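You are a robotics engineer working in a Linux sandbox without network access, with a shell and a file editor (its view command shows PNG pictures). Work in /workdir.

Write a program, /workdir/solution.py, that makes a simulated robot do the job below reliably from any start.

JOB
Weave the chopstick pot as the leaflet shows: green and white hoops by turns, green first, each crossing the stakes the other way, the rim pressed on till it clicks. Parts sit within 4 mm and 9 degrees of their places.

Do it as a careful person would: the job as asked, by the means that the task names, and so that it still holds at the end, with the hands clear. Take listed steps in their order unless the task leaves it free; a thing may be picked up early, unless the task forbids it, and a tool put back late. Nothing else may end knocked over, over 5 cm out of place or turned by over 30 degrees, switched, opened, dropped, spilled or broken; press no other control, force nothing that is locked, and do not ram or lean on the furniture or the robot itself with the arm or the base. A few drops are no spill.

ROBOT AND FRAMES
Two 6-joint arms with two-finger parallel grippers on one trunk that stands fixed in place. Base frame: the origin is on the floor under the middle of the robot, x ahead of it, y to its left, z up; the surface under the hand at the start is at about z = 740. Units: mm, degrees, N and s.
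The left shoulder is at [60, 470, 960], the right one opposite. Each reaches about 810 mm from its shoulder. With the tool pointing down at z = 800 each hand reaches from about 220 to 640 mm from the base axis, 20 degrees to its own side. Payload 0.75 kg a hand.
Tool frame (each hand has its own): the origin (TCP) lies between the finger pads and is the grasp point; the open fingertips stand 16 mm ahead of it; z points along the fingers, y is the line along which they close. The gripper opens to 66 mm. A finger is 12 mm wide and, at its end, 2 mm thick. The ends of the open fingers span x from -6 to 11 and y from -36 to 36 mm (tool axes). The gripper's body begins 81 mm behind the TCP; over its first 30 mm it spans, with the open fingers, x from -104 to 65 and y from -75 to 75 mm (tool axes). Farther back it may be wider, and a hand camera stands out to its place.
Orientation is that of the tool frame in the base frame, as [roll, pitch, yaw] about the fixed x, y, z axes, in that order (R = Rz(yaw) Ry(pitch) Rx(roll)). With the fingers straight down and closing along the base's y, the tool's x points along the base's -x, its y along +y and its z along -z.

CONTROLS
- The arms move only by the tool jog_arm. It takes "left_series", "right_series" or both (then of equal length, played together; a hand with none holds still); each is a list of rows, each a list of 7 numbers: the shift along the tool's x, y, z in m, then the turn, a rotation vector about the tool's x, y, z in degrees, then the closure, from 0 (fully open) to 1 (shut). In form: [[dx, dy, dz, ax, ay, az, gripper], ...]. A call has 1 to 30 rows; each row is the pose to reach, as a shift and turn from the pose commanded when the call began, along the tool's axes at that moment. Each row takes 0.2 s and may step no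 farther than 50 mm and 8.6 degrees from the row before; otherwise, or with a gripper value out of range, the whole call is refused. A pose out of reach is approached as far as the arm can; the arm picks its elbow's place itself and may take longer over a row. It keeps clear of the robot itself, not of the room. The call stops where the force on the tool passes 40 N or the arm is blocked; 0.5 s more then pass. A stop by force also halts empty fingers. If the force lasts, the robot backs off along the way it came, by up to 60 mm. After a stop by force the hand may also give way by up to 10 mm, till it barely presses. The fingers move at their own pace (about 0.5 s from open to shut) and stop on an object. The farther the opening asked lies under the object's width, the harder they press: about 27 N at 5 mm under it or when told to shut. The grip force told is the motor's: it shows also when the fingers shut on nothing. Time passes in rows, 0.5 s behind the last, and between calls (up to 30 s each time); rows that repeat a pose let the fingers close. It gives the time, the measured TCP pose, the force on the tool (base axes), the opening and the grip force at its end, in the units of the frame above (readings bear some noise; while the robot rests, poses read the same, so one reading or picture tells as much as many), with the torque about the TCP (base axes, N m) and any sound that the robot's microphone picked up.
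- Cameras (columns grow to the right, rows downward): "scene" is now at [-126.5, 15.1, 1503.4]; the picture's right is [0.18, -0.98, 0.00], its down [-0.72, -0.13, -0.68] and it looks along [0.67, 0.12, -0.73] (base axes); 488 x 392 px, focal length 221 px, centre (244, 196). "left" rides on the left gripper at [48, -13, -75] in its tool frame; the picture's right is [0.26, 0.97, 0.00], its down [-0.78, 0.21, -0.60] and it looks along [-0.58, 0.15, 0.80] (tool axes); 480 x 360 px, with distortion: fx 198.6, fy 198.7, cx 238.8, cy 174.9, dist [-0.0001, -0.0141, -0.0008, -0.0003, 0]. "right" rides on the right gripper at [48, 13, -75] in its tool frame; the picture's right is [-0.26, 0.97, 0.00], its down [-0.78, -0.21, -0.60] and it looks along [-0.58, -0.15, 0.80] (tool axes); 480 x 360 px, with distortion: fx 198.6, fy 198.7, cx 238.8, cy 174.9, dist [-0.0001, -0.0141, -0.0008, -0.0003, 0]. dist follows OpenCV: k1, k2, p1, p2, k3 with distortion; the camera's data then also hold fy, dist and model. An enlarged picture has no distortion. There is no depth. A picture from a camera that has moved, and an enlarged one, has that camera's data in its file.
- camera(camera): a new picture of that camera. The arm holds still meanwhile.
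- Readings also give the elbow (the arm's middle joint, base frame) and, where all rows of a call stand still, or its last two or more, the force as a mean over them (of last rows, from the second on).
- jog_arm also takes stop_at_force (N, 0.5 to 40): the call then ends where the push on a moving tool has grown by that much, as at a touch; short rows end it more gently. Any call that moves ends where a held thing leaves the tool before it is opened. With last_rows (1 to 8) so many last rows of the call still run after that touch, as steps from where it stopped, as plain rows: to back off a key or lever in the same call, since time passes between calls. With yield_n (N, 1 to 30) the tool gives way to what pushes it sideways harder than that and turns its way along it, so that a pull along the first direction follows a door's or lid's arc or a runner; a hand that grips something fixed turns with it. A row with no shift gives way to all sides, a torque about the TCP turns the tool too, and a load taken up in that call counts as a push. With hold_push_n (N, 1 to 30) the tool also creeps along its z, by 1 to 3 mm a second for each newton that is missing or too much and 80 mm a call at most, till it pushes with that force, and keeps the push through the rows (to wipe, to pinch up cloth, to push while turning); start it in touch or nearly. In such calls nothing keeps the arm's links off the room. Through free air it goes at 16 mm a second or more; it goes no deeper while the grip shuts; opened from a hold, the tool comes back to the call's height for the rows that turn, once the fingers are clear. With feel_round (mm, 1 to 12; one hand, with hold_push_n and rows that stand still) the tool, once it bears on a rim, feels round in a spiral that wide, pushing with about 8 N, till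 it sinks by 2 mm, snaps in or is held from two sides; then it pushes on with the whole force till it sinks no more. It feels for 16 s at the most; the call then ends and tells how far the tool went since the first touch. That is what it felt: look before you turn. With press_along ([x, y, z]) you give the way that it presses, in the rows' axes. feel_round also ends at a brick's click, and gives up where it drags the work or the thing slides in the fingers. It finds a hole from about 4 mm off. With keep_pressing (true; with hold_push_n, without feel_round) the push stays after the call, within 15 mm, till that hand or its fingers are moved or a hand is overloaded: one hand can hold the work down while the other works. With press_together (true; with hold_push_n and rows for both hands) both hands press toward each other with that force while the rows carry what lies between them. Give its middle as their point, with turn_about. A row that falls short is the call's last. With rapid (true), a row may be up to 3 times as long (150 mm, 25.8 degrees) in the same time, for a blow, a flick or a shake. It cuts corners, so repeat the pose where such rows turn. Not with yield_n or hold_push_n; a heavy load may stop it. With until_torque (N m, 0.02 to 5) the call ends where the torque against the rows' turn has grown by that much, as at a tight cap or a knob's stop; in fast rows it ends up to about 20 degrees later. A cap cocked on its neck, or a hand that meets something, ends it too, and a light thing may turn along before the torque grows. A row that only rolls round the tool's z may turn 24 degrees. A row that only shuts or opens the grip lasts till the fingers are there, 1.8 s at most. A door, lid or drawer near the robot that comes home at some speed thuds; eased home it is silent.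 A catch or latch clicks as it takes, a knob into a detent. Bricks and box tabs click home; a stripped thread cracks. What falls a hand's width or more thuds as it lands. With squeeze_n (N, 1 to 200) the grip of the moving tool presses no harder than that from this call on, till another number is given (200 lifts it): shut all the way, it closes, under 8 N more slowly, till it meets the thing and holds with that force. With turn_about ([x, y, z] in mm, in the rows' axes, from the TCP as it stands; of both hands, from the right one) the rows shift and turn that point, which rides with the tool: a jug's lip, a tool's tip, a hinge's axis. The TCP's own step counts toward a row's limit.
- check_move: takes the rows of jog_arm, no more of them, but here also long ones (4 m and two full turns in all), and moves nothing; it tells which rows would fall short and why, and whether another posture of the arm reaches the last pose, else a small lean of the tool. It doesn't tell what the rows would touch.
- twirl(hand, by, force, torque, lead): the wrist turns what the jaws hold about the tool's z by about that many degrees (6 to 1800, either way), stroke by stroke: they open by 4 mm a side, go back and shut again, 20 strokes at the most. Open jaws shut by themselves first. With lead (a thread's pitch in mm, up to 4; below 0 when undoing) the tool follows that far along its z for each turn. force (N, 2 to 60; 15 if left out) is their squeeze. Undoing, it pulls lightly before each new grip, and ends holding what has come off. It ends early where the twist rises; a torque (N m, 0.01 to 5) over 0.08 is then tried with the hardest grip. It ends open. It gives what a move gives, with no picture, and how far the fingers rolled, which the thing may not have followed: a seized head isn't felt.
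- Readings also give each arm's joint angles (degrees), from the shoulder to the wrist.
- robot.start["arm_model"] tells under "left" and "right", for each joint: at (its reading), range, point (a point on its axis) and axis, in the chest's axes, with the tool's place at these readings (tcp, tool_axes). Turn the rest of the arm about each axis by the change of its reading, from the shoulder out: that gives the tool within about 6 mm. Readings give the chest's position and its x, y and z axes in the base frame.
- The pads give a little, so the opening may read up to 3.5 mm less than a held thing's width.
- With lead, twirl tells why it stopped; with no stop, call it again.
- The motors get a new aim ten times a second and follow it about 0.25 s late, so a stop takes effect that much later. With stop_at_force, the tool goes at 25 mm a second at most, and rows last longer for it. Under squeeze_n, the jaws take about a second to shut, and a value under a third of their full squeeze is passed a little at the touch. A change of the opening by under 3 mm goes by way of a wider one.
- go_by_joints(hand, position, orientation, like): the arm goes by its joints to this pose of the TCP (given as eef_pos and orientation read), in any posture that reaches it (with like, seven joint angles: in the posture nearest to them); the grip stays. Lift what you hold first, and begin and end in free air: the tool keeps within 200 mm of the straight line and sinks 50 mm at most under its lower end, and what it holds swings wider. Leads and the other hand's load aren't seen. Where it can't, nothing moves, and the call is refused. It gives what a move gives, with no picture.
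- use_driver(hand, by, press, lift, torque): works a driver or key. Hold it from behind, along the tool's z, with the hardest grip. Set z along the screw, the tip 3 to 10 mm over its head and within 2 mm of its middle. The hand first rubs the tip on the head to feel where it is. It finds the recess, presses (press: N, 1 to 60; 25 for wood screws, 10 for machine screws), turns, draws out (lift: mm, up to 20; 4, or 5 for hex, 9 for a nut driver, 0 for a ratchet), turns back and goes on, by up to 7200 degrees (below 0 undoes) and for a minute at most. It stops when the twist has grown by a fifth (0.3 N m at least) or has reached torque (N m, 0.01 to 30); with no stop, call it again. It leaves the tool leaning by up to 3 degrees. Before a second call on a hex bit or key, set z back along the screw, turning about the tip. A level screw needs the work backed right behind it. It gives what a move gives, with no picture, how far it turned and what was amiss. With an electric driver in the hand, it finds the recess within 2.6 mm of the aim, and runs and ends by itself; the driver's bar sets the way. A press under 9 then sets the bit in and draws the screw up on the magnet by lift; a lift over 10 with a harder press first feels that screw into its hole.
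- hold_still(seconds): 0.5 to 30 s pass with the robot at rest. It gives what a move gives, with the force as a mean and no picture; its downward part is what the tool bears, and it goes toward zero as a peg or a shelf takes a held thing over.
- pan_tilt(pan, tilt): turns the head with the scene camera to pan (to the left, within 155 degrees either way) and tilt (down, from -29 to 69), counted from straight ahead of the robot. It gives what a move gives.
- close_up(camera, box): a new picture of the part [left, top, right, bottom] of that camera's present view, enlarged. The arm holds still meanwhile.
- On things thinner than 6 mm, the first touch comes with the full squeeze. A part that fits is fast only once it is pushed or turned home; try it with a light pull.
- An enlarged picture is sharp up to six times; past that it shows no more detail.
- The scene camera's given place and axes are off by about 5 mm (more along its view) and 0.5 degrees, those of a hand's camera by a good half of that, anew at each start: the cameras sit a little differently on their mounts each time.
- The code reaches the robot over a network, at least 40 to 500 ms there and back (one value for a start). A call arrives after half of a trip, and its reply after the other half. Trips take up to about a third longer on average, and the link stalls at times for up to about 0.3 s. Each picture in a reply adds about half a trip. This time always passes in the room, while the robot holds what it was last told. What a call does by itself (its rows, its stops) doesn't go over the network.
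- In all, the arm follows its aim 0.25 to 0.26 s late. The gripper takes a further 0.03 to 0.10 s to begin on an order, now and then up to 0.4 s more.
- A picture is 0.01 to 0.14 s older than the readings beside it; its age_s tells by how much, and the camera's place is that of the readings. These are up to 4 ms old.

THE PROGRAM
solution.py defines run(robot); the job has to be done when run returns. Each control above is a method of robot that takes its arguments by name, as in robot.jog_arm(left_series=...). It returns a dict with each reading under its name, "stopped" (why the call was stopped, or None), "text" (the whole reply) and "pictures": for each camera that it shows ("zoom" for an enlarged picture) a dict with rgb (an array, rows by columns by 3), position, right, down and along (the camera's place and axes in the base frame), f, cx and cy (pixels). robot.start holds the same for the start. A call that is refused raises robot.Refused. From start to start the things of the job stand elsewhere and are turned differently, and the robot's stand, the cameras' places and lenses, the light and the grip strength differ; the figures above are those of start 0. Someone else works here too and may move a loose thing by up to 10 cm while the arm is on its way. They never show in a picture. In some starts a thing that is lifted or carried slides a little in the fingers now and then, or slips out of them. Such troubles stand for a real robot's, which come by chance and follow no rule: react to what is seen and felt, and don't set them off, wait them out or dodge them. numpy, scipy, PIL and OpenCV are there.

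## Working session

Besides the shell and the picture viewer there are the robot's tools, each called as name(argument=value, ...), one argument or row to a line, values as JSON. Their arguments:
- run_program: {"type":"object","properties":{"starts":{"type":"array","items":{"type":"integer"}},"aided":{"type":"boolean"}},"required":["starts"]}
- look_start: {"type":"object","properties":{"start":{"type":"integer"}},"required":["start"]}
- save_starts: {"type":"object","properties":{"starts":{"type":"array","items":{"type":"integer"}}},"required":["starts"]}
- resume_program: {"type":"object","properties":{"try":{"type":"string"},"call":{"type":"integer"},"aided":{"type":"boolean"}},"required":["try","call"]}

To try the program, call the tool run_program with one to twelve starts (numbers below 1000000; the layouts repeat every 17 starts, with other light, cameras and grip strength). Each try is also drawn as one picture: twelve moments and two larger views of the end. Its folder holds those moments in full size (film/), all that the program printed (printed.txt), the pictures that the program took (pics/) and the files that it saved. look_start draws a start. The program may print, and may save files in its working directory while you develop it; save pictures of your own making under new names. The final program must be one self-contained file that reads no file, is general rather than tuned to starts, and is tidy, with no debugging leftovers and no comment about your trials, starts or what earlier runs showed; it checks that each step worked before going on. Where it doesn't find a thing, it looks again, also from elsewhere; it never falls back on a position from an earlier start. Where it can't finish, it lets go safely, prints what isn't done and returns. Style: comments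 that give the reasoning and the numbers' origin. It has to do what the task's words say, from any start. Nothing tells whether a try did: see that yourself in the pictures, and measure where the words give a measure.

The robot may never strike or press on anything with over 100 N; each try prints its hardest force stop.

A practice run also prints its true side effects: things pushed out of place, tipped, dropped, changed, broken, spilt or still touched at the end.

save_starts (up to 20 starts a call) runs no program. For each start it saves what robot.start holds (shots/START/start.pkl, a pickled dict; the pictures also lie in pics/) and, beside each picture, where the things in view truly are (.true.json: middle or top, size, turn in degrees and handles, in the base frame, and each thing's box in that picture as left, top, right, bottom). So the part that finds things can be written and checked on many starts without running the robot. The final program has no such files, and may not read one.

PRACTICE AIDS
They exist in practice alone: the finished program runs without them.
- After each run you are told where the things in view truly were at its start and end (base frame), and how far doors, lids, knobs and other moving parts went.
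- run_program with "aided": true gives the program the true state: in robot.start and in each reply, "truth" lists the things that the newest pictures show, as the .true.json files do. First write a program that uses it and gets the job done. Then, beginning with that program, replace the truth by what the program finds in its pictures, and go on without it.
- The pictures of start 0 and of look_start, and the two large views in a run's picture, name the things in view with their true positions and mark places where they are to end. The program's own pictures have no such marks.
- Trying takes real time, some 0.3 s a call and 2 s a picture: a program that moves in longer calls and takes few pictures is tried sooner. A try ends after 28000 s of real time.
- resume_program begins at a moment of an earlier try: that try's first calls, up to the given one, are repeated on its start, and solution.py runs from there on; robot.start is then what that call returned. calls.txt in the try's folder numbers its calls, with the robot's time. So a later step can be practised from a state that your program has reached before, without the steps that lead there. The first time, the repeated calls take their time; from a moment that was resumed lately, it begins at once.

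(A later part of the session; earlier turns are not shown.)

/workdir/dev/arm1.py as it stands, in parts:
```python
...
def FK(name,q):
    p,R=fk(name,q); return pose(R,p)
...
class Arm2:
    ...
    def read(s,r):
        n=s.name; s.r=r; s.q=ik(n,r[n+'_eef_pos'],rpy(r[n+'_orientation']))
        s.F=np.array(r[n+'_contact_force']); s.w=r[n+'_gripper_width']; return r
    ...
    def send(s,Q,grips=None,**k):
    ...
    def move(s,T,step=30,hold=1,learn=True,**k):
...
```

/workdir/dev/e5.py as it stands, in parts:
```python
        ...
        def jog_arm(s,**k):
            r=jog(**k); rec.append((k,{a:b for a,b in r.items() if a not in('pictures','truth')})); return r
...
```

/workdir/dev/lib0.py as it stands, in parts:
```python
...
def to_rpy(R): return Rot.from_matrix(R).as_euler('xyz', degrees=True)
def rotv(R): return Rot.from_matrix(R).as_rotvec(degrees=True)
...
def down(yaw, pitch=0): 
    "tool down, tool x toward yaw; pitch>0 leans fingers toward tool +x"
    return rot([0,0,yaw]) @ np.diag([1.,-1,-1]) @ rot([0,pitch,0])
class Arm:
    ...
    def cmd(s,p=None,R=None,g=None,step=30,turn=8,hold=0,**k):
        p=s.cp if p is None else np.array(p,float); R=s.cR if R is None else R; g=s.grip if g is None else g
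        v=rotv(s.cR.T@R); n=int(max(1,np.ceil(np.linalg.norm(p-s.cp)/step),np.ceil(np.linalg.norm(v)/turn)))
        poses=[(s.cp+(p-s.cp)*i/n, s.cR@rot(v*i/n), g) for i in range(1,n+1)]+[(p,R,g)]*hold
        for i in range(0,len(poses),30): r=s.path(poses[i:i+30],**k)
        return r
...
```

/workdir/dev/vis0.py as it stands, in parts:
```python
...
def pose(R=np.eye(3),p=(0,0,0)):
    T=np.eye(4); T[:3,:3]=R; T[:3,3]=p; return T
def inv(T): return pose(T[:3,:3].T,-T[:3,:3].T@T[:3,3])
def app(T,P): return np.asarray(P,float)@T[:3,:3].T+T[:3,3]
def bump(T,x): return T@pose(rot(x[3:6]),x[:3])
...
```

run_program(
  starts=[3],
)

```text
start 3: the program ran to its end; ended at 174 s after 129 calls; force stops 0; side effects: none; picture: runs/009_start3/film.png
truly, at the start (base frame, mm): wooden pot foot middle [465.0, 210.0, 753.0], turned 4.0 degrees; bamboo stake middle [331.0, 222.0, 821.0], turned -115.0 degrees; bamboo stake middle [321.0, 200.0, 821.0], turned -115.0 degrees; bamboo stake middle [307.0, 172.0, 821.0], turned -115.0 degrees; bamboo stake middle [297.0, 149.0, 821.0], turned -115.0 degrees; bamboo stake middle [284.0, 121.0, 821.0], turned -115.0 degrees; bamboo stake middle [273.0, 99.0, 821.0], turned -115.0 degrees; bamboo stake middle [262.0, 73.0, 821.0], turned -115.0 degrees; bamboo stake middle [248.0, 45.0, 821.0], turned -115.0 degrees; strap hoop middle [260.0, 345.0, 747.0], turned -77.0 degrees; strap hoop middle [293.0, -44.0, 747.0], turned -84.0 degrees; strap hoop middle [310.0, 471.0, 747.0], turned 74.0 degrees; strap hoop middle [274.0, -171.0, 747.0], turned -36.0 degrees; strap hoop middle [450.0, 367.0, 747.0], turned 12.0 degrees; strap hoop middle [412.0, -49.0, 747.0], turned 170.0 degrees; strap hoop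 middle [575.0, 571.0, 747.0], turned -77.0 degrees
truly, at the end (base frame, mm): wooden pot foot middle [465.0, 210.0, 753.0], turned 4.0 degrees; bamboo stake middle [331.0, 222.0, 821.0], turned -115.0 degrees; bamboo stake middle [321.0, 200.0, 821.0], turned -115.0 degrees; bamboo stake middle [307.0, 172.0, 821.0], turned -115.0 degrees; bamboo stake middle [297.0, 149.0, 821.0], turned -115.0 degrees; bamboo stake middle [284.0, 121.0, 821.0], turned -115.0 degrees; bamboo stake middle [273.0, 99.0, 821.0], turned -115.0 degrees; bamboo stake middle [262.0, 73.0, 821.0], turned -115.0 degrees; bamboo stake middle [248.0, 45.0, 821.0], turned -115.0 degrees; strap hoop middle [260.0, 345.0, 747.0], turned -77.0 degrees; strap hoop middle [293.0, -44.0, 747.0], turned -84.0 degrees; strap hoop middle [310.0, 471.0, 747.0], turned 74.0 degrees; strap hoop middle [274.0, -171.0, 747.0], turned -36.0 degrees; strap hoop middle [450.0, 367.0, 747.0], turned 12.0 degrees; strap hoop middle [412.0, -49.0, 747.0], turned 170.0 degrees; strap hoop middle [575.0, 571.0, 747.0], turned -77.0 degrees
```

```bash
cd /workdir && cat > /tmp/a.py <<'E'
exec(open('dev/lib0.py').read()); exec(open('dev/vis0.py').read()); exec(open('dev/arm1.py').read())
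rec=pickle.load(open('runs/009_start3/log.pkl','rb'))
q0=rec[0][2]; P0=app(FK('left',q0),[0,0,135]); c0=rec[0][1]
for t,c,q,F,tt in rec: print(t.ljust(6),tt,c-c0,q-q0,app(FK('left',q),[0,0,135])-P0,F)
E
python3 /tmp/a.py
```

```text
start  7.1 [0. 0. 0. 0. 0. 0.] [0. 0. 0. 0. 0. 0.] [0. 0. 0.] [-13.7   7.1  -1.2]
hold   8.4 [0. 0. 0. 0. 0. 0.] [-0.02  0.04 -0.09  0.    0.04 -0.02] [0.3 0.  0.1] [-8.1  5.1  0.9]
hold   9.7 [0. 0. 0. 0. 0. 0.] [ 0.01  0.03 -0.13  0.   -0.    0.01] [ 0.7  -0.52  0.4 ] [-8.   4.1  0.8]
hold   11.0 [0. 0. 0. 0. 0. 0.] [ 0.    0.06 -0.18  0.    0.01  0.1 ] [ 0.9  -0.52  0.4 ] [-6.9  4.1  0.8]
hold   12.4 [0. 0. 0. 0. 0. 0.] [-0.01  0.1  -0.23  0.    0.03  0.09] [ 1.1  -0.52  0.4 ] [-5.6  3.7  0.5]
zero   13.5 [0. 0. 0. 0. 0. 0.] [-0.02  0.12 -0.24  0.    0.02  0.08] [ 1.2  -0.52  0.3 ] [-6.6  2.6  0.8]
zero   14.6 [0. 0. 0. 0. 0. 0.] [-0.07  0.2  -0.31  0.    0.01  0.03] [ 1.7  -0.32  0.  ] [-5.6  1.9  1.6]
zero   15.6 [0. 0. 0. 0. 0. 0.] [-0.08  0.21 -0.33  0.    0.02  0.02] [ 1.8  -0.32  0.  ] [-5.3  2.8  2.1]
zero   16.7 [0. 0. 0. 0. 0. 0.] [-0.09  0.17 -0.25  0.   -0.13  0.01] [ 2.11 -0.44 -0.1 ] [-4.6  1.7  1.8]
zero   17.8 [0. 0. 0. 0. 0. 0.] [-0.09  0.19 -0.27  0.   -0.12  0.01] [ 2.21 -0.44 -0.1 ] [-5.6  2.4  2. ]
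zero   18.8 [0. 0. 0. 0. 0. 0.] [-0.11  0.2  -0.27  0.   -0.13 -0.01] [ 2.31 -0.34 -0.2 ] [-5.4  2.9  0.3]
tiny   19.8 [ 0. -0.  0. -0.  0.  0.] [-0.11  0.21 -0.26  0.   -0.15 -0.01] [ 2.31 -0.34 -0.3 ] [-3.9  2.   1.3]
tiny   20.9 [ 0. -0.  0.  0.  0. -0.] [-0.11  0.22 -0.28  0.   -0.14 -0.02] [ 2.41 -0.34 -0.3 ] [-3.6  2.4  0.9]
tiny   22.0 [ 0. -0.  0. -0.  0.  0.] [-0.11  0.21 -0.25  0.   -0.16 -0.01] [ 2.31 -0.34 -0.4 ] [-4.1  2.4  0.8]
tiny   23.2 [ 0. -0.  0.  0.  0. -0.] [-0.11  0.22 -0.24  0.   -0.18 -0.01] [ 2.31 -0.34 -0.5 ] [-5.1  2.2  0.5]
tiny   24.2 [ 0. -0.  0. -0.  0.  0.] [-0.11  0.23 -0.26  0.   -0.17 -0.02] [ 2.41 -0.34 -0.5 ] [-4.2  2.1  0.9]
tiny   25.2 [ 0. -0.  0.  0.  0. -0.] [-0.11  0.24 -0.25  0.   -0.19 -0.02] [ 2.41 -0.34 -0.6 ] [-2.5  0.7  0.9]
tiny   26.4 [ 0. -0.  0. -0.  0.  0.] [-0.12  0.26 -0.26  0.   -0.2  -0.02] [ 2.51 -0.34 -0.7 ] [-4.3  1.4  0.6]
tiny   27.4 [ 0. -0.  0.  0.  0. -0.] [-0.12  0.26 -0.26  0.   -0.2  -0.02] [ 2.51 -0.34 -0.7 ] [-3.7  2.5  1.9]
park   28.5 [ 0.13 -0.7  -0.13 -0.08  0.18  0.14] [-0.13  0.3  -0.3   0.   -0.19 -0.04] [ 2.71 -0.34 -0.8 ] [ 3.4 -2.7  0. ]
hold   29.8 [ 0.13 -0.7  -0.13 -0.08  0.18  0.14] [-0.12  0.3  -0.33  0.   -0.17 -0.02] [ 2.71 -0.44 -0.7 ] [ 3.7 -2.7  0.6]
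hold   31.1 [ 0.13 -0.7  -0.13 -0.08  0.18  0.14] [-0.12  0.28 -0.3   0.   -0.18 -0.02] [ 2.61 -0.44 -0.7 ] [ 3.8 -1.9 -0.5]
hold   32.5 [ 0.13 -0.7  -0.13 -0.08  0.18  0.14] [-0.12  0.28 -0.31  0.   -0.16 -0.02] [ 2.61 -0.44 -0.6 ] [ 3.3 -1.9  0.5]
hold   33.8 [ 0.13 -0.7  -0.13 -0.08  0.18  0.14] [-0.12  0.21 -0.21  0.01 -0.3  -0.02] [ 2.81 -0.55 -0.59] [ 2.1 -1.5 -0.4]
tiny   34.9 [ 0.13 -0.7  -0.13 -0.08  0.18  0.14] [-0.12  0.21 -0.22  0.01 -0.28 -0.02] [ 2.81 -0.55 -0.49] [ 2.2 -1.4  0. ]
tiny   36.0 [ 0.13 -0.7  -0.13 -0.08  0.18  0.14] [-0.11  0.22 -0.24  0.01 -0.28 -0.01] [ 2.81 -0.65 -0.49] [ 3.  -1.9  0. ]
tiny   37.1 [ 0.13 -0.7  -0.13 -0.08  0.18  0.14] [-0.11  0.23 -0.28  0.01 -0.25 -0.01] [ 2.91 -0.65 -0.39] [ 2.5 -0.6 -0.8]
tiny   38.1 [ 0.13 -0.7  -0.13 -0.08  0.18  0.14] [-0.11  0.23 -0.28  0.01 -0.25 -0.01] [ 2.91 -0.65 -0.39] [ 2.9 -1.5  0. ]
tiny   39.2 [ 0.13 -0.7  -0.13 -0.08  0.18  0.14] [-0.11  0.22 -0.29  0.01 -0.24 -0.01] [ 2.91 -0.65 -0.29] [ 1.6 -1.3 -0.6]
tiny   40.2 [ 0.13 -0.7  -0.13 -0.08  0.18  0.14] [-0.11  0.22 -0.29  0.01 -0.24 -0.01] [ 2.91 -0.65 -0.29] [ 2.8 -1.   0. ]
tiny   41.3 [ 0.13 -0.7  -0.13 -0.08  0.18  0.14] [-0.11  0.22 -0.3   0.01 -0.22 -0.01] [ 2.91 -0.65 -0.19] [ 2.5 -0.6  0.6]
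tiny   42.3 [ 0.13 -0.7  -0.13 -0.08  0.18  0.14] [-0.1   0.23 -0.31  0.01 -0.21 -0.  ] [ 2.91 -0.75 -0.19] [ 2.1 -0.5 -0.3]
j4     43.4 [ 0.13 -0.7  -0.13 -0.08  0.28  0.14] [-0.1   0.16 -0.22  0.01 -0.33 -0.  ] [ 3.12 -0.87 -0.09] [ 2.7 -1.9 -0.3]
  hold 44.7 [ 0.13 -0.7  -0.13 -0.08  0.28  0.14] [-0.1   0.16 -0.22  0.01 -0.33 -0.  ] [ 3.12 -0.87 -0.09] [ 2.4 -0.5  0.6]
j4     45.8 [ 0.13 -0.7  -0.13 -0.08  0.38  0.14] [-0.1   0.14 -0.2   0.01 -0.34  0.  ] [ 3.02 -0.87 -0.09] [ 6.2 -3.6  1.3]
  hold 47.1 [ 0.13 -0.7  -0.13 -0.08  0.38  0.14] [-0.1   0.12 -0.16  0.01 -0.36 -0.  ] [ 2.92 -0.77 -0.09] [ 5.9 -2.8  0.3]
j4     48.1 [ 0.13 -0.7  -0.13 -0.08  0.48  0.14] [-0.1   0.15 -0.4  -0.    0.24 -0.  ] [1.3 0.2 0.8] [-8.8  4.6 -6.1]
  hold 49.5 [ 0.13 -0.7  -0.13 -0.08  0.48  0.14] [-0.11  0.11 -0.41  0.    0.2  -0.  ] [ 1.7  -0.02  1.2 ] [-8.5  4.8 -4. ]
j4     50.5 [ 0.13 -0.7  -0.13 -0.08  0.58  0.14] [-0.11  0.12 -0.44  0.    0.22 -0.01] [ 1.8  -0.02  1.3 ] [-2.4  1.3 -2.1]
  hold 51.9 [ 0.13 -0.7  -0.13 -0.08  0.58  0.14] [-0.12  0.16 -0.42  0.    0.17 -0.02] [ 1.9  -0.02  0.9 ] [-2.   0.2 -1.6]
j4     53.0 [ 0.13 -0.7  -0.13 -0.08  0.68  0.14] [-0.12  0.17 -0.46  0.    0.19 -0.02] [ 2.   -0.02  1.  ] [-1.4  1.9 -2.7]
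  hold 54.3 [ 0.13 -0.7  -0.13 -0.08  0.68  0.14] [-0.12  0.17 -0.46  0.    0.19 -0.02] [ 2.   -0.02  1.  ] [-0.9  0.1 -1.6]
j4     55.4 [ 0.13 -0.7  -0.13 -0.08  0.78  0.14] [-0.12  0.17 -0.46  0.    0.19 -0.02] [ 2.   -0.02  1.  ] [ 5.1 -2.9  1.9]
  hold 56.8 [ 0.13 -0.7  -0.13 -0.08  0.78  0.14] [-0.12  0.16 -0.42  0.    0.17 -0.02] [ 1.9  -0.02  0.9 ] [ 4.6 -2.6  1.6]
j4     57.9 [ 0.13 -0.7  -0.13 -0.08  0.88  0.14] [-0.09  0.12 -0.37 -0.1   0.14  0.04] [1.92 0.39 0.9 ] [ 1.5 -1.   0.2]
  hold 59.2 [ 0.13 -0.7  -0.13 -0.08  0.88  0.14] [-0.1   0.18 -0.45 -0.1   0.28  0.03] [1.72 0.6  0.9 ] [ 0.8 -1.   0.3]
j4     60.3 [ 0.13 -0.7  -0.13 -0.08  0.98  0.14] [-0.09  0.16 -0.43 -0.1   0.27  0.04] [1.62 0.6  0.9 ] [-0.4  1.3 -1.8]
  hold 61.6 [ 0.13 -0.7  -0.13 -0.08  0.98  0.14] [-0.09  0.16 -0.43 -0.1   0.27  0.04] [1.62 0.6  0.9 ] [-0.3  0.3 -0.2]
j4     62.6 [ 0.13 -0.7  -0.13 -0.08  0.88  0.14] [-0.09  0.14 -0.4  -0.1   0.26  0.04] [1.52 0.6  0.9 ] [-1.  -0.4 -0.8]
  hold 64.0 [ 0.13 -0.7  -0.13 -0.08  0.88  0.14] [-0.09  0.14 -0.42 -0.1   0.27  0.04] [1.52 0.6  1.  ] [-0.2 -0.2 -1.1]
j4     65.0 [ 0.13 -0.7  -0.13 -0.08  0.78  0.14] [-0.09  0.14 -0.42 -0.1   0.27  0.04] [1.52 0.6  1.  ] [-0.1  0.8 -0.9]
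  hold 66.4 [ 0.13 -0.7  -0.13 -0.08  0.78  0.14] [-0.08  0.12 -0.39 -0.1   0.26  0.05] [1.42 0.6  1.  ] [-1.2  0.5 -0.8]
j4     67.5 [ 0.13 -0.7  -0.13 -0.08  0.68  0.14] [-0.08  0.12 -0.39 -0.1   0.26  0.05] [1.42 0.6  1.  ] [-0.5 -0.1 -1.2]
  hold 68.8 [ 0.13 -0.7  -0.13 -0.08  0.68  0.14] [-0.08  0.12 -0.4  -0.1   0.28  0.05] [1.42 0.6  1.1 ] [-0.7 -0.9 -0.5]
j4     69.9 [ 0.13 -0.7  -0.13 -0.08  0.58  0.14] [-0.08  0.12 -0.4  -0.1   0.28  0.05] [1.42 0.6  1.1 ] [-3.9  2.8 -3.1]
  hold 71.2 [ 0.13 -0.7  -0.13 -0.08  0.58  0.14] [-0.08  0.11 -0.41 -0.1   0.3   0.05] [1.42 0.6  1.2 ] [-3.2  1.9 -3.4]
j4     72.3 [ 0.13 -0.7  -0.13 -0.08  0.48  0.14] [-0.09  0.14 -0.39 -0.1   0.05  0.03] [2.53 0.07 0.9 ] [ 8.3 -5.1  2.5]
  hold 73.6 [ 0.13 -0.7  -0.13 -0.08  0.48  0.14] [-0.1   0.12 -0.33 -0.1   0.01  0.03] [2.43 0.17 0.7 ] [ 8.2 -5.3  2.7]
j4     74.7 [ 0.13 -0.7  -0.13 -0.08  0.38  0.14] [-0.1   0.13 -0.32 -0.1  -0.01  0.03] [2.43 0.17 0.6 ] [ 2.1 -0.7  1.4]
  hold 76.1 [ 0.13 -0.7  -0.13 -0.08  0.38  0.14] [-0.1   0.13 -0.32 -0.1  -0.01  0.03] [2.43 0.17 0.6 ] [ 2.4 -0.3  1.5]
j4     77.1 [ 0.13 -0.7  -0.13 -0.08  0.28  0.14] [-0.1   0.13 -0.32 -0.1  -0.01  0.03] [2.43 0.17 0.6 ] [ 1.1 -1.   1. ]
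  hold 78.4 [ 0.13 -0.7  -0.13 -0.08  0.28  0.14] [-0.09  0.07 -0.23 -0.1  -0.14  0.04] [ 2.63 -0.05  0.6 ] [ 1.9 -0.9  0.9]
j4     79.5 [ 0.13 -0.7  -0.13 -0.08  0.18  0.14] [-0.09  0.07 -0.23 -0.1  -0.14  0.04] [ 2.63 -0.05  0.6 ] [ 1.6 -0.1  1. ]
  hold 80.9 [ 0.13 -0.7  -0.13 -0.08  0.18  0.14] [-0.09  0.09 -0.26 -0.1  -0.13  0.03] [ 2.73 -0.05  0.6 ] [ 2.4 -0.2  0.9]
j4     82.0 [ 0.13 -0.7  -0.13 -0.08  0.08  0.14] [-0.08  0.09 -0.28 -0.1  -0.11  0.04] [ 2.73 -0.15  0.7 ] [-7.6  4.8 -4.1]
  hold 83.3 [ 0.13 -0.7  -0.13 -0.08  0.08  0.14] [-0.08  0.12 -0.38 -0.1  -0.04  0.04] [ 2.93 -0.25  1.  ] [-6.7  3.9 -4.3]
j4     84.4 [ 0.13 -0.7  -0.13 -0.08 -0.02  0.14] [-0.08  0.06 -0.35 -0.09 -0.31  0.04] [ 4.24 -1.01  1.31] [ 1.1 -2.5  0.9]
  hold 85.8 [ 0.13 -0.7  -0.13 -0.08 -0.02  0.14] [-0.09  0.08 -0.37 -0.09 -0.31  0.03] [ 4.34 -1.01  1.31] [ 3.1 -0.6  1. ]
j0     86.8 [ 0.23 -0.7  -0.13 -0.08 -0.02  0.14] [-0.08  0.09 -0.39 -0.09 -0.3   0.05] [ 4.34 -1.11  1.31] [ 2.5 -1.9  1. ]
j0     87.8 [ 0.33 -0.7  -0.13 -0.08 -0.02  0.14] [-0.07  0.1  -0.4  -0.09 -0.3   0.06] [ 4.34 -1.21  1.31] [ 4.6 -1.5  1.4]
j0     88.9 [ 0.43 -0.7  -0.13 -0.08 -0.02  0.14] [-0.05  0.09 -0.38 -0.09 -0.32  0.07] [ 4.24 -1.31  1.21] [ 4.1 -2.3  1.6]
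j0     90.0 [ 0.53 -0.7  -0.13 -0.08 -0.02  0.14] [ 0.08  0.09 -0.39 -0.1  -0.3   0.21] [ 3.74 -2.21  1.31] [ 0.7  0.  -1.1]
j0     91.0 [ 0.63 -0.7  -0.13 -0.08 -0.02  0.14] [ 0.09  0.05 -0.32  0.11 -0.33 -0.04] [ 2.9  -3.22  1.22] [ 2.3 -1.4  0.9]
j0     92.1 [ 0.73 -0.7  -0.13 -0.08 -0.02  0.14] [ 0.31  0.09 -0.37  0.11 -0.32 -0.02] [ 2.19 -4.82  1.22] [1.6 0.6 0. ]
j0     93.3 [ 0.83 -0.7  -0.13 -0.08 -0.02  0.14] [ 0.32  0.09 -0.4   0.11 -0.29 -0.01] [ 2.19 -4.92  1.32] [0.8 0.  0.6]
j0     94.4 [ 0.93 -0.7  -0.13 -0.08 -0.02  0.14] [ 0.5   0.02 -0.29  0.11 -0.33  0.07] [ 1.19 -5.93  1.32] [ 2.2  0.4 -0.7]
j0     95.4 [ 0.83 -0.7  -0.13 -0.08 -0.02  0.14] [ 0.51  0.03 -0.3   0.11 -0.33  0.08] [ 1.19 -6.03  1.32] [-1.2  1.1  0. ]
j0     96.5 [ 0.73 -0.7  -0.13 -0.08 -0.02  0.14] [ 0.52  0.04 -0.32  0.11 -0.32  0.09] [ 1.19 -6.13  1.32] [-4.4  1.8 -2.3]
j0     97.5 [ 0.63 -0.7  -0.13 -0.08 -0.02  0.14] [ 0.52 -0.03 -0.23  0.11 -0.44  0.09] [ 1.39 -6.25  1.42] [-0.8  0.1 -1. ]
j0     98.6 [ 0.53 -0.7  -0.13 -0.08 -0.02  0.14] [ 0.44 -0.01 -0.27  0.12 -0.42  0.  ] [ 1.79 -5.75  1.52] [-3.2  0.2 -1. ]
j0     99.7 [ 0.43 -0.7  -0.13 -0.08 -0.02  0.14] [ 0.35  0.03 -0.36  0.12 -0.37 -0.09] [ 2.39 -5.25  1.62] [-4.4  0.3 -1.9]
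j0     100.8 [ 0.33 -0.7  -0.13 -0.08 -0.02  0.14] [ 0.23  0.01 -0.37  0.12 -0.34 -0.2 ] [ 2.79 -4.45  1.82] [-3.6  0.9 -2.2]
j0     101.8 [ 0.23 -0.7  -0.13 -0.08 -0.02  0.14] [ 0.23  0.02 -0.39 -0.2  -0.34  0.08] [ 3.76 -2.93  1.82] [ 5.4 -3.   1.2]
j0     102.9 [ 0.13 -0.7  -0.13 -0.08 -0.02  0.14] [ 0.11  0.07 -0.41 -0.2  -0.36  0.07] [ 4.36 -2.23  1.62] [ 5.6 -3.4  1.8]
j0     103.9 [ 0.03 -0.7  -0.13 -0.08 -0.02  0.14] [ 0.09  0.05 -0.37 -0.2  -0.38  0.05] [ 4.36 -2.03  1.52] [ 5.7 -3.1  2.3]
j0     105.0 [-0.07 -0.7  -0.13 -0.08 -0.02  0.14] [-0.22  0.03 -0.37  0.01 -0.35  0.07] [ 4.93 -0.82  1.72] [-2.8  1.4 -1.5]
j3     106.1 [-0.07 -0.7  -0.13  0.02 -0.02  0.14] [-0.24  0.04 -0.39  0.01 -0.35  0.06] [ 5.03 -0.72  1.72] [-3.2  0.5 -1.4]
j3     107.1 [-0.07 -0.7  -0.13  0.12 -0.02  0.14] [-0.24  0.05 -0.42  0.01 -0.32  0.05] [ 5.13 -0.72  1.82] [ 0.1 -0.2 -1.6]
j3     108.2 [-0.07 -0.7  -0.13  0.22 -0.02  0.14] [-0.24  0.05 -0.42  0.01 -0.32  0.05] [ 5.13 -0.72  1.82] [-0.2  0.2 -1.1]
j3     109.3 [-0.07 -0.7  -0.13  0.32 -0.02  0.14] [-0.26  0.04 -0.43  0.22 -0.31  0.08] [ 4.6  -1.63  1.92] [ 1.9 -1.2  0.4]
j3     110.3 [-0.07 -0.7  -0.13  0.42 -0.02  0.14] [-0.25  0.05 -0.45  0.22 -0.3   0.09] [ 4.6  -1.73  1.92] [-0.1 -0.7 -1.2]
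j3     111.3 [-0.07 -0.7  -0.13  0.52 -0.02  0.14] [-0.31  0.06 -0.42  0.53 -0.33 -0.06] [ 3.95 -2.84  1.73] [-1.  -0.5 -0.6]
j3     112.4 [-0.07 -0.7  -0.13  0.62 -0.02  0.14] [-0.31  0.06 -0.42  0.53 -0.33 -0.06] [ 3.95 -2.84  1.73] [ 6.9 -4.4  2.8]
j3     113.5 [-0.07 -0.7  -0.13  0.72 -0.02  0.14] [-0.26  0.   -0.33  0.74 -0.36  0.04] [ 2.92 -4.05  1.73] [-3.5  1.7 -0.7]
j3     114.6 [-0.07 -0.7  -0.13  0.62 -0.02  0.14] [-0.26 -0.   -0.34  0.74 -0.35  0.04] [ 2.92 -4.05  1.83] [-0.8 -0.4 -0.1]
j3     115.7 [-0.07 -0.7  -0.13  0.52 -0.02  0.14] [-0.26  0.01 -0.37  0.74 -0.34  0.03] [ 3.02 -4.05  1.83] [-1.4 -0.7 -0.8]
j3     116.8 [-0.07 -0.7  -0.13  0.42 -0.02  0.14] [-0.27  0.   -0.35  0.74 -0.34  0.02] [ 3.02 -3.95  1.83] [-1.1 -0.3 -0.5]
j3     117.8 [-0.07 -0.7  -0.13  0.32 -0.02  0.14] [-0.29  0.01 -0.4   0.53 -0.3  -0.04] [ 3.75 -2.84  2.03] [ 7.6 -4.2  3.2]
j3     118.9 [-0.07 -0.7  -0.13  0.22 -0.02  0.14] [-0.31  0.01 -0.38  0.53 -0.32 -0.05] [ 3.75 -2.74  1.93] [ 6.7 -4.3  2.8]
j3     119.9 [-0.07 -0.7  -0.13  0.12 -0.02  0.14] [-0.31 -0.01 -0.33  0.53 -0.35 -0.06] [ 3.65 -2.64  1.83] [ 7.  -4.1  2.5]
j3     121.1 [-0.07 -0.7  -0.13  0.02 -0.02  0.14] [-0.3  -0.02 -0.26  0.22 -0.42  0.04] [ 4.4  -1.13  1.52] [ 2.1 -1.3  1.1]
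j3     122.1 [-0.07 -0.7  -0.13 -0.08 -0.02  0.14] [-0.31 -0.02 -0.24  0.22 -0.44  0.02] [ 4.4  -1.03  1.42] [ 5.  -2.3  1.9]
j3     123.2 [-0.07 -0.7  -0.13 -0.18 -0.02  0.14] [-0.31 -0.02 -0.24  0.22 -0.44  0.02] [ 4.4  -1.03  1.42] [-1.5  1.  -0.2]
j3     124.2 [-0.07 -0.7  -0.13 -0.28 -0.02  0.14] [-0.3   0.   -0.3  -0.09 -0.41  0.03] [5.35 0.28 1.52] [ 3.  -2.4  1.2]
n1     125.3 [-0.07 -0.7  -0.13 -0.28  1.98  0.14] [-0.33 -0.03 -0.23 -0.23  1.35  0.03] [-3.5   6.41  1.41] [-5.   2.6 -3. ]
  hold 127.1 [-0.07 -0.7  -0.13 -0.28  1.98  0.14] [-0.33  0.03 -0.35 -0.23  1.52 -0.07] [-3.71  6.53  1.61] [-4.1  2.4 -1.8]
n1     128.3 [-0.07 -0.7  -0.13 -0.28 -0.02  0.14] [-0.26 -0.02 -0.35 -0.31  0.16  0.03] [3.26 2.48 1.9 ] [-4.7  2.4 -1.8]
  hold 130.2 [-0.07 -0.7  -0.13 -0.28 -0.02  0.14] [-0.28  0.   -0.39 -0.3  -0.11 -0.  ] [4.98 1.72 2.01] [ 2.2 -1.5  0.4]
n1     131.3 [-0.07 -0.7  -0.13 -0.28  1.98  0.14] [-0.3  -0.06 -0.3  -0.23  1.36 -0.04] [-3.1   5.89  2.01] [-1.8  0.1 -2.7]
  hold 133.1 [-0.07 -0.7  -0.13 -0.28  1.98  0.14] [-0.31 -0.02 -0.38 -0.23  1.5   0.06] [-3.4   6.11  2.11] [-2.  -0.1 -0.9]
n1     134.2 [-0.07 -0.7  -0.13 -0.28 -0.02  0.14] [-0.34 -0.02 -0.39 -0.2   0.1   0.01] [3.85 2.26 2.1 ] [-1.9  2.1 -0.8]
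  hold 136.1 [-0.07 -0.7  -0.13 -0.28 -0.02  0.14] [-0.33  0.03 -0.48 -0.2   0.05 -0.08] [4.55 1.74 2.21] [-2.5  1.6 -0.6]
n5     137.9 [-0.07 -0.7  -0.13 -0.28  1.98  0.14] [-0.27  0.01 -0.25 -0.22  1.04  0.09] [-2.09  5.05  1.2 ] [ 5.8 -3.6  0.2]
  hold 139.8 [-0.07 -0.7  -0.13 -0.28  1.98  0.14] [-0.29 -0.06 -0.1  -0.22  0.96  0.07] [-2.39  5.35  1.  ] [ 3.6 -3.3  0.2]
n5     141.7 [-0.07 -0.7  -0.13 -0.28 -0.02  0.14] [-0.31 -0.07 -0.19 -0.2  -0.14  0.05] [3.86 1.94 1.51] [-1.5  2.3  0. ]
  hold 143.6 [-0.07 -0.7  -0.13 -0.28 -0.02  0.14] [-0.3  -0.09 -0.18 -0.2  -0.24  0.05] [4.26 1.62 1.61] [-1.9  1.2  0.3]
n5     145.5 [-0.07 -0.7  -0.13 -0.28  1.98  0.14] [-0.33 -0.11 -0.13 -0.12  1.23  0.  ] [-3.62  5.78  1.51] [-0.4  0.6 -2.1]
  hold 147.3 [-0.07 -0.7  -0.13 -0.28  1.98  0.14] [-0.33 -0.06 -0.21 -0.12  1.36  0.01] [-3.92  5.9   1.51] [ 0.2 -0.1 -0.4]
n5     149.2 [-0.07 -0.7  -0.13 -0.28 -0.02  0.14] [-0.33 -0.01 -0.25 -0.2  -0.03 -0.08] [3.65 2.25 1.4 ] [-0.4  1.7  0.3]
  hold 151.0 [-0.07 -0.7  -0.13 -0.28 -0.02  0.14] [-0.32 -0.05 -0.22 -0.2  -0.14 -0.06] [3.95 1.94 1.51] [-0.4  0.6 -0.3]
n15    154.9 [-0.07 -0.7  -0.13 -0.28  1.98  0.14] [-0.27 -0.07 -0.36 -0.23  1.63 -0.01] [-4.21  6.23  2.41] [-4.5  1.9 -2.7]
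  hold 156.7 [-0.07 -0.7  -0.13 -0.28  1.98  0.14] [-0.26 -0.05 -0.41 -0.23  1.66 -0.  ] [-4.11  6.13  2.51] [-3.   2.4 -2.3]
n15    160.6 [-0.07 -0.7  -0.13 -0.28 -0.02  0.14] [-0.25 -0.06 -0.37 -0.2  -0.07  0.  ] [4.36 1.12 2.41] [0.7 0.  1. ]
  hold 162.4 [-0.07 -0.7  -0.13 -0.28 -0.02  0.14] [-0.25 -0.04 -0.42 -0.2  -0.04  0.01] [4.46 1.02 2.51] [ 0.  -0.3  1.5]
n15    166.2 [-0.07 -0.7  -0.13 -0.28  1.98  0.14] [-0.24 -0.09 -0.21 -0.12  1.3  -0.01] [-3.82  5.09  1.81] [ 6.8 -3.   1.4]
  hold 168.1 [-0.07 -0.7  -0.13 -0.28  1.98  0.14] [-0.24 -0.08 -0.18 -0.12  1.35 -0.01] [-4.32  5.4   1.51] [ 6.1 -3.6  1.4]
n15    171.9 [-0.07 -0.7  -0.13 -0.28 -0.02  0.14] [-0.28 -0.05 -0.24 -0.2  -0.32 -0.03] [4.86 1.1  1.61] [ 3.6 -1.8  1.4]
  hold 173.8 [-0.07 -0.7  -0.13 -0.28 -0.02  0.14] [-0.28 -0.11 -0.12 -0.19 -0.47 -0.03] [5.07 0.98 1.52] [ 2.3 -1.9  1. ]
```

```bash
cd /workdir && cat > dev/e6.py <<'E'
def run(robot):
    L=Arm2(robot,'left'); Rr=Arm2(robot,'right')
    rec=[]
    Rr.move(pose(down(180),[330,-350,1000]))
    L.move(pose(down(180),[480,470,940]))
    def note(t): rec.append((t,L.cmd.copy(),L.q.copy(),L.F.copy(),L.r['time_s']))
    q=L.q-np.array([-.1,.5,.1,.4,0,-.2]); L.send([q]); note('park')
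    def rel(d,tag,n=1):
        L.read(robot.jog_arm(left_series=[[d[0]/1000,d[1]/1000,d[2]/1000,*d[3:],0]]*n)); L.cmd=bump(L.cmd,np.array(d,float)); note(tag)
    for s in [1]*14+[-1]*14: rel([.2*s,0,0,0,0,0],'x')
    for s in [1]*14+[-1]*14: rel([0,0,0,0,.05*s,0],'ry')
    for s in [1,-1]*6: rel([6*s,0,0,0,0,0],'X')
    for s in [1,-1]*6: rel([0,6*s,0,0,0,0],'Y')
    for s in [1,-1]*6: rel([0,0,s*2,0,0,0],'Z')
    for s in [1,-1]*6: rel([0,0,0,0,0,s*10*.8],'RZ')
    pickle.dump(rec,open('log.pkl','wb'))
E
cat dev/lib0.py dev/vis0.py dev/arm1.py dev/e6.py > solution.py
```

```text
(no output)
```

run_program(
  starts=[3],
)

```text
start 3: the program ran to its end; ended at 121 s after 107 calls; force stops 0; side effects: none; picture: runs/010_start3/film.png
truly, at the start (base frame, mm): wooden pot foot middle [465.0, 210.0, 753.0], turned 4.0 degrees; bamboo stake middle [331.0, 222.0, 821.0], turned -115.0 degrees; bamboo stake middle [321.0, 200.0, 821.0], turned -115.0 degrees; bamboo stake middle [307.0, 172.0, 821.0], turned -115.0 degrees; bamboo stake middle [297.0, 149.0, 821.0], turned -115.0 degrees; bamboo stake middle [284.0, 121.0, 821.0], turned -115.0 degrees; bamboo stake middle [273.0, 99.0, 821.0], turned -115.0 degrees; bamboo stake middle [262.0, 73.0, 821.0], turned -115.0 degrees; bamboo stake middle [248.0, 45.0, 821.0], turned -115.0 degrees; strap hoop middle [260.0, 345.0, 747.0], turned -77.0 degrees; strap hoop middle [293.0, -44.0, 747.0], turned -84.0 degrees; strap hoop middle [310.0, 471.0, 747.0], turned 74.0 degrees; strap hoop middle [274.0, -171.0, 747.0], turned -36.0 degrees; strap hoop middle [450.0, 367.0, 747.0], turned 12.0 degrees; strap hoop middle [412.0, -49.0, 747.0], turned 170.0 degrees; strap hoop middle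 [575.0, 571.0, 747.0], turned -77.0 degrees
truly, at the end (base frame, mm): wooden pot foot middle [465.0, 210.0, 753.0], turned 4.0 degrees; bamboo stake middle [331.0, 222.0, 821.0], turned -115.0 degrees; bamboo stake middle [321.0, 200.0, 821.0], turned -115.0 degrees; bamboo stake middle [307.0, 172.0, 821.0], turned -115.0 degrees; bamboo stake middle [297.0, 149.0, 821.0], turned -115.0 degrees; bamboo stake middle [284.0, 121.0, 821.0], turned -115.0 degrees; bamboo stake middle [273.0, 99.0, 821.0], turned -115.0 degrees; bamboo stake middle [262.0, 73.0, 821.0], turned -115.0 degrees; bamboo stake middle [248.0, 45.0, 821.0], turned -115.0 degrees; strap hoop middle [260.0, 345.0, 747.0], turned -77.0 degrees; strap hoop middle [293.0, -44.0, 747.0], turned -84.0 degrees; strap hoop middle [310.0, 471.0, 747.0], turned 74.0 degrees; strap hoop middle [274.0, -171.0, 747.0], turned -36.0 degrees; strap hoop middle [450.0, 367.0, 747.0], turned 12.0 degrees; strap hoop middle [412.0, -49.0, 747.0], turned 170.0 degrees; strap hoop middle [575.0, 571.0, 747.0], turned -77.0 degrees
```

```bash
cd /workdir && cat > /tmp/a.py <<'E'
exec(open('dev/lib0.py').read()); exec(open('dev/vis0.py').read()); exec(open('dev/arm1.py').read())
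rec=pickle.load(open('runs/010_start3/log.pkl','rb'))
T0=FK('left',rec[0][2]); C0=rec[0][1]
six=lambda D:np.r_[D[:3,3],rotv(D[:3,:3])]
print(C0[:3,3],to_rpy(C0[:3,:3]))
for t,c,q,F,tt in rec: print(t.ljust(3),six(inv(C0)@c).round(2),six(inv(T0)@FK('left',q)).round(1),F)
E
python3 /tmp/a.py
```

```text
[482.58 469.99 942.37] [-179.78    0.6  -179.83]
park [0. 0. 0. 0. 0. 0.] [0. 0. 0. 0. 0. 0.] [-7.  -0.6 -3.2]
x   [0.2 0.  0.  0.  0.  0. ] [-0.1 -0.  -0.2  0.  -0.   0. ] [-6.6 -0.2 -2.4]
x   [ 0.4 -0.   0.   0.   0.   0. ] [-0.1 -0.  -0.2  0.  -0.   0. ] [-1.4  0.4  0.3]
x   [ 0.6 -0.   0.   0.   0.   0. ] [-0.1 -0.  -0.2  0.  -0.   0. ] [3.6 0.3 0.4]
x   [ 0.8 -0.   0.   0.   0.   0. ] [ 0.   0.1 -0.2 -0.  -0.  -0. ] [2.7 0.1 0.6]
x   [ 1. -0.  0.  0.  0.  0.] [ 0.1  0.1 -0.2  0.  -0.  -0. ] [ 3.6  0.3 -0.2]
x   [ 1.2 -0.   0.   0.   0.   0. ] [ 0.2  0.1 -0.1  0.  -0.  -0.1] [ 5.4 -1.   0.9]
x   [ 1.4 -0.   0.   0.   0.   0. ] [ 0.3  0.2 -0.1  0.   0.1 -0.1] [ 5.6 -0.6  1. ]
x   [ 1.6 -0.   0.   0.   0.   0. ] [ 0.4  0.2 -0.   0.   0.1 -0.1] [ 4.7 -0.2  0.6]
x   [ 1.8 -0.   0.   0.   0.   0. ] [ 0.6  0.   0.2  0.   0.1 -0.1] [6.1 0.2 1.5]
x   [ 2. -0.  0.  0.  0.  0.] [ 0.8  0.   0.4  0.   0.1 -0.1] [ 9.4 -0.9  3.7]
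x   [ 2.2 -0.   0.   0.   0.   0. ] [ 1.   0.   0.5  0.   0.2 -0.1] [ 7.  -0.5  1.6]
x   [ 2.4 -0.   0.   0.   0.   0. ] [ 1.1  0.   0.6  0.   0.2 -0.1] [ 8.3 -0.6  1.3]
x   [ 2.6 -0.   0.   0.   0.   0. ] [ 1.5  0.2  0.5  0.   0.2 -0.1] [9.3 0.7 3. ]
x   [ 2.8 -0.   0.   0.   0.   0. ] [ 1.6  0.2  0.7  0.   0.2 -0.1] [ 9.5 -0.1  3. ]
x   [ 2.6 -0.   0.   0.   0.   0. ] [ 1.8  0.2  0.8  0.   0.2 -0.1] [8.8 0.6 2.6]
x   [ 2.4 -0.   0.   0.   0.   0. ] [ 2.   0.2  0.9  0.   0.3 -0.1] [ 8.1 -0.6  1.3]
x   [ 2.2 -0.   0.   0.   0.   0. ] [ 2.1  0.   1.2  0.   0.3 -0.1] [ 2.9  0.7 -0.9]
x   [ 2. -0.  0.  0.  0.  0.] [ 2.1  0.   1.2  0.   0.3 -0.1] [ 2.2 -0.4 -1. ]
x   [ 1.8 -0.   0.   0.   0.   0. ] [ 2.1  0.   1.1  0.   0.3 -0.1] [ 2.8  0.2 -1. ]
x   [ 1.6 -0.   0.   0.   0.   0. ] [ 2.2  0.1  1.1  0.   0.3 -0.1] [ 2.8  0.3 -0.7]
x   [ 1.4 -0.   0.   0.   0.   0. ] [ 2.1  0.1  1.1  0.   0.3 -0.1] [-4.5 -0.4 -2.5]
x   [ 1.2 -0.   0.   0.   0.   0. ] [ 2.   0.1  0.9  0.   0.2 -0.1] [-3.2 -0.7 -2.7]
x   [ 1. -0.  0.  0.  0.  0.] [ 1.9  0.1  0.8  0.1  0.2 -0.1] [-2.4  0.1 -2. ]
x   [ 0.8 -0.   0.   0.   0.   0. ] [ 1.9  0.1  0.7  0.1  0.2 -0.1] [-2.9  0.6 -1.9]
x   [ 0.6 -0.   0.   0.   0.   0. ] [ 1.7  0.1  0.4  0.1  0.2 -0.1] [-3.9  0.2 -0.6]
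x   [ 0.4 -0.   0.   0.   0.   0. ] [ 1.6  0.1  0.3  0.1  0.2 -0.1] [-5.9  0.5 -3.9]
x   [0.2 0.  0.  0.  0.  0. ] [ 1.4  0.1  0.1  0.1  0.2 -0.1] [-4.8 -0.4 -1.9]
x   [0. 0. 0. 0. 0. 0.] [ 1.3  0.1  0.   0.1  0.1 -0.1] [-4.4  0.2 -2.3]
ry  [ 0.    0.    0.   -0.    0.05  0.  ] [ 1.3  0.1 -0.1  0.1  0.1 -0.1] [-2.8 -0.3 -1.9]
ry  [ 0.   0.   0.  -0.   0.1  0. ] [ 1.2  0.1 -0.2  0.1  0.1 -0.1] [-2.6 -0.3 -1.1]
ry  [ 0.    0.    0.   -0.    0.15 -0.  ] [ 1.1  0.1 -0.3  0.1  0.1 -0.1] [-3.1 -0.3 -1.9]
ry  [ 0.   0.   0.   0.   0.2 -0. ] [ 1.   0.1 -0.3  0.1  0.1 -0.1] [-2.7 -0.3 -0.6]
ry  [ 0.    0.    0.   -0.    0.25 -0.  ] [ 1.   0.1 -0.4  0.1  0.1 -0.1] [-2.3  0.9  0.1]
ry  [ 0.   0.   0.   0.   0.3 -0. ] [ 0.9  0.1 -0.4  0.1  0.1 -0.1] [-1.9  0.3  0.3]
ry  [ 0.    0.    0.    0.    0.35 -0.  ] [ 0.9  0.1 -0.5  0.1  0.1 -0.1] [-1.3 -0.3 -0.5]
ry  [ 0.   0.   0.   0.   0.4 -0. ] [ 0.8  0.1 -0.5  0.1 -0.  -0.1] [-5.1  0.5 -1.1]
ry  [ 0.    0.    0.    0.    0.45 -0.  ] [ 0.7  0.1 -0.6  0.1 -0.  -0.1] [-3.9 -0.3 -1.3]
ry  [ 0.   0.   0.   0.   0.5 -0. ] [ 0.7  0.1 -0.7  0.1 -0.  -0.1] [0.  0.5 0.5]
ry  [ 0.    0.    0.    0.    0.55 -0.  ] [ 0.7  0.1 -0.7  0.1 -0.  -0.2] [0.  0.  0.7]
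ry  [ 0.   0.   0.   0.   0.6 -0. ] [ 0.7  0.1 -0.7  0.1 -0.  -0.2] [-5.3  0.  -2.4]
ry  [ 0.    0.    0.    0.    0.65 -0.  ] [ 0.4  0.2 -0.5  0.1 -0.  -0.1] [-4.7 -0.5 -2.5]
ry  [ 0.   0.   0.   0.   0.7 -0. ] [ 0.4  0.2 -0.5  0.1 -0.  -0.1] [-3.9  0.5 -1.1]
ry  [ 0.    0.    0.    0.    0.65 -0.  ] [ 0.4  0.2 -0.6  0.1 -0.  -0.1] [-3.8 -0.5 -1.1]
ry  [ 0.   0.   0.   0.   0.6 -0. ] [ 0.4  0.2 -0.6  0.1 -0.  -0.1] [-3.1  0.1 -1.9]
ry  [ 0.    0.    0.    0.    0.55 -0.  ] [ 0.3  0.2 -0.7  0.1 -0.  -0.1] [-2.7  0.2 -1.8]
ry  [ 0.   0.   0.   0.   0.5 -0. ] [ 0.3  0.2 -0.7  0.1 -0.  -0.1] [-2.8 -0.5 -0.2]
ry  [ 0.    0.    0.    0.    0.45 -0.  ] [ 0.3  0.2 -0.7  0.1  0.1 -0.1] [-2.9  0.4 -1. ]
ry  [ 0.   0.   0.   0.   0.4 -0. ] [ 0.3  0.2 -0.7  0.1  0.1 -0.1] [-2.1 -0.1 -0.2]
ry  [ 0.    0.    0.    0.    0.35 -0.  ] [ 0.3  0.2 -0.7  0.1  0.1 -0.1] [-1.4 -0.5  0.6]
ry  [ 0.   0.   0.   0.   0.3 -0. ] [ 0.3  0.2 -0.7  0.1  0.1 -0.1] [-1.5  0.   0.6]
ry  [ 0.    0.    0.    0.    0.25 -0.  ] [ 0.3  0.1 -0.7  0.1  0.1 -0.1] [-2.7  0.3 -1.5]
ry  [ 0.   0.   0.   0.   0.2 -0. ] [ 0.3  0.1 -0.7  0.1  0.1 -0.1] [-4.   1.1 -1.3]
ry  [ 0.    0.    0.    0.    0.15 -0.  ] [ 0.3  0.1 -0.8  0.1  0.1 -0.1] [-3.6  0.5 -0.9]
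ry  [ 0.   0.   0.   0.   0.1 -0. ] [-0.1 -0.  -0.8  0.1 -0.1 -0.1] [8.3 0.3 4.1]
ry  [ 0.    0.    0.    0.    0.05 -0.  ] [ 0.  -0.  -0.6  0.1 -0.1 -0.1] [ 3.8 -0.2  1.2]
ry  [ 0.  0.  0.  0.  0. -0.] [ 0.  -0.  -0.6  0.1 -0.1 -0.1] [2.2 0.6 1. ]
X   [ 6.  0.  0.  0.  0. -0.] [ 5.5  0.2  5.7  0.1  0.9 -0.1] [15.7  1.1  1.1]
X   [ 0.  0.  0.  0.  0. -0.] [ 1.4  0.2  1.9  0.1  0.1 -0.1] [-8.6 -0.1 -5.4]
X   [ 6.  0.  0.  0.  0. -0.] [ 5.7  0.1  5.7  0.1  0.8 -0.1] [16.2 -0.8  0.8]
X   [ 0.  0.  0.  0.  0. -0.] [ 2.2  0.3  2.6  0.   0.1 -0.1] [-8.2 -0.9 -4.8]
X   [ 6.  0.  0.  0.  0. -0.] [ 5.7  0.3  5.5  0.   0.8 -0.1] [15.   0.3  0.5]
X   [ 0.  0.  0.  0.  0. -0.] [ 2.2  0.1  2.1  0.   0.1 -0.1] [-9.3  0.6 -5.6]
X   [ 6.  0.  0.  0.  0. -0.] [ 5.   0.5  5.1  0.   0.7 -0.1] [13.2  0.3  1.6]
X   [ 0.  0.  0.  0.  0. -0.] [ 1.4  0.   1.1  0.  -0.1 -0.1] [-9.5  0.6 -5. ]
X   [ 6.  0.  0.  0.  0. -0.] [ 5.5 -0.   5.9  0.   0.7 -0.1] [14.5 -0.7  1.6]
X   [ 0.  0.  0.  0.  0. -0.] [ 1.9  0.1  1.9  0.  -0.1 -0.1] [-10.   -0.1  -4. ]
X   [ 6.  0.  0.  0.  0. -0.] [ 4.6  0.2  4.8  0.   0.5 -0.1] [13.6  0.   2.3]
X   [ 0.  0.  0.  0.  0. -0.] [ 1.   0.   0.9 -0.  -0.2 -0.1] [-10.6   0.5  -4.7]
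Y   [ 0.  6.  0.  0.  0. -0.] [ 0.6  4.7  0.2 -0.  -0.3 -0.1] [-7.6 -1.1 -3.2]
Y   [ 0.  0.  0.  0.  0. -0.] [ 0.7  1.2  0.4  0.  -0.2 -0.1] [-1.9  1.4 -1.3]
Y   [ 0.  6.  0.  0.  0. -0.] [ 0.6  4.7  0.  -0.  -0.3 -0.1] [ 0.1 -1.   0.4]
Y   [ 0.  0.  0.  0.  0. -0.] [ 0.5  1.9  0.2  0.  -0.2 -0.1] [-1.8  0.9 -1.2]
Y   [ 0.  6.  0.  0.  0. -0.] [ 0.5  4.1  0.  -0.  -0.3 -0.1] [-1.5 -0.2 -1.4]
Y   [ 0.  0.  0.  0.  0. -0.] [ 0.7  1.1 -0.1 -0.  -0.2 -0.1] [-1.9  0.  -1.9]
Y   [ 0.  6.  0.  0.  0. -0.] [ 0.6  4.4 -0.1 -0.  -0.2 -0.2] [-8.2 -1.4 -3.3]
Y   [ 0.  0.  0.  0.  0. -0.] [ 0.6  1.8 -0.4 -0.  -0.3 -0.1] [-0.1  1.8  1. ]
Y   [ 0.  6.  0.  0.  0. -0.] [ 0.5  4.6 -0.3 -0.  -0.3 -0.1] [ 1.  -0.6 -0.4]
Y   [ 0.  0.  0.  0.  0. -0.] [ 0.3  2.  -0.2  0.  -0.2 -0.1] [ 0.3  1.7 -1.3]
Y   [ 0.  6.  0.  0.  0. -0.] [ 0.4  3.9 -0.4 -0.  -0.3 -0.2] [-6.4  0.3 -1.9]
Y   [ 0.  0.  0.  0.  0. -0.] [ 0.5  1.5 -0.2 -0.  -0.3 -0.1] [0.2 1.4 0.1]
Z   [ 0.  0.  2.  0.  0. -0.] [ 0.3  1.4 -0.1 -0.  -0.3 -0.1] [ 3.3 -0.8  3.1]
Z   [ 0.  0.  0.  0.  0. -0.] [ 0.4  1.3 -0.  -0.  -0.3 -0.1] [-1.8  1.2 -0.7]
Z   [ 0.  0.  2.  0.  0. -0.] [ 0.4  1.2 -0.  -0.  -0.3 -0.1] [2.8 0.9 2.9]
Z   [ 0.  0.  0.  0.  0. -0.] [ 0.4  1.2  0.1 -0.  -0.3 -0.1] [-1.3  1.2 -0.6]
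Z   [ 0.  0.  2.  0.  0. -0.] [ 0.4  1.1  0.1 -0.  -0.3 -0.1] [1.4 0.8 1.6]
Z   [ 0.  0.  0.  0.  0. -0.] [ 0.4  1.   0.1 -0.  -0.3 -0.1] [-3.6  0.4 -2.3]
Z   [ 0.  0.  2.  0.  0. -0.] [ 0.2  1.   0.1 -0.  -0.3 -0.1] [ 1.2 -0.1  1. ]
Z   [ 0.  0.  0.  0.  0. -0.] [ 0.2  1.   0.1 -0.  -0.3 -0.1] [-1.5  1.  -0.9]
Z   [ 0.  0.  2.  0.  0. -0.] [ 0.2  0.9  0.1 -0.  -0.3 -0.1] [0.9 0.5 1.5]
Z   [ 0.  0.  0.  0.  0. -0.] [ 0.2  0.8  0.1 -0.  -0.3 -0.1] [-3.3  0.9 -2.3]
Z   [ 0.  0.  2.  0.  0. -0.] [ 0.1  0.8 -0.  -0.  -0.3 -0.1] [-5.5  0.1 -0.4]
Z   [ 0.  0.  0.  0.  0. -0.] [ 0.   0.7 -0.1 -0.  -0.3 -0.1] [-5.2  1.3 -1.4]
RZ  [0. 0. 0. 0. 0. 8.] [ 0.2  0.6 -0.1  0.  -0.3  7.3] [-7.8 -0.7 -1.6]
RZ  [ 0.  0.  0.  0.  0. -0.] [ 0.4  0.5 -0.3  0.  -0.2 -0.1] [-8.9  0.6 -2.2]
RZ  [0. 0. 0. 0. 0. 8.] [ 0.2  0.5 -0.4  0.  -0.3  7.2] [4.  0.8 2.8]
RZ  [ 0.  0.  0.  0.  0. -0.] [ 0.3  0.5 -0.4  0.  -0.2  0. ] [-2.2  1.7 -1.1]
RZ  [0. 0. 0. 0. 0. 8.] [ 0.2  0.4 -0.4  0.  -0.3  7.2] [-1.9  0.1  1. ]
RZ  [ 0.  0.  0.  0.  0. -0.] [ 0.1  0.4 -0.5  0.  -0.3  0.1] [-2.   2.2 -1.3]
RZ  [0. 0. 0. 0. 0. 8.] [ 0.1  0.4 -0.5  0.  -0.3  7.3] [ 5.8 -0.4  1.3]
RZ  [ 0.  0.  0.  0.  0. -0.] [ 0.2  0.4 -0.4  0.  -0.3  0.2] [-2.7  0.2 -0.3]
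RZ  [0. 0. 0. 0. 0. 8.] [ 0.2  0.4 -0.4  0.  -0.3  7.5] [ 5.  -0.3  3.1]
RZ  [ 0.  0.  0.  0.  0. -0.] [ 0.2  0.4 -0.4  0.  -0.3  0.1] [-2.4 -0.2 -0.5]
RZ  [0. 0. 0. 0. 0. 8.] [ 0.2  0.4 -0.4  0.  -0.3  7.1] [5.  0.4 2. ]
RZ  [ 0.  0.  0.  0.  0. -0.] [ 0.2  0.4 -0.4  0.  -0.2 -0.2] [-1.8  0.9 -1.4]
```

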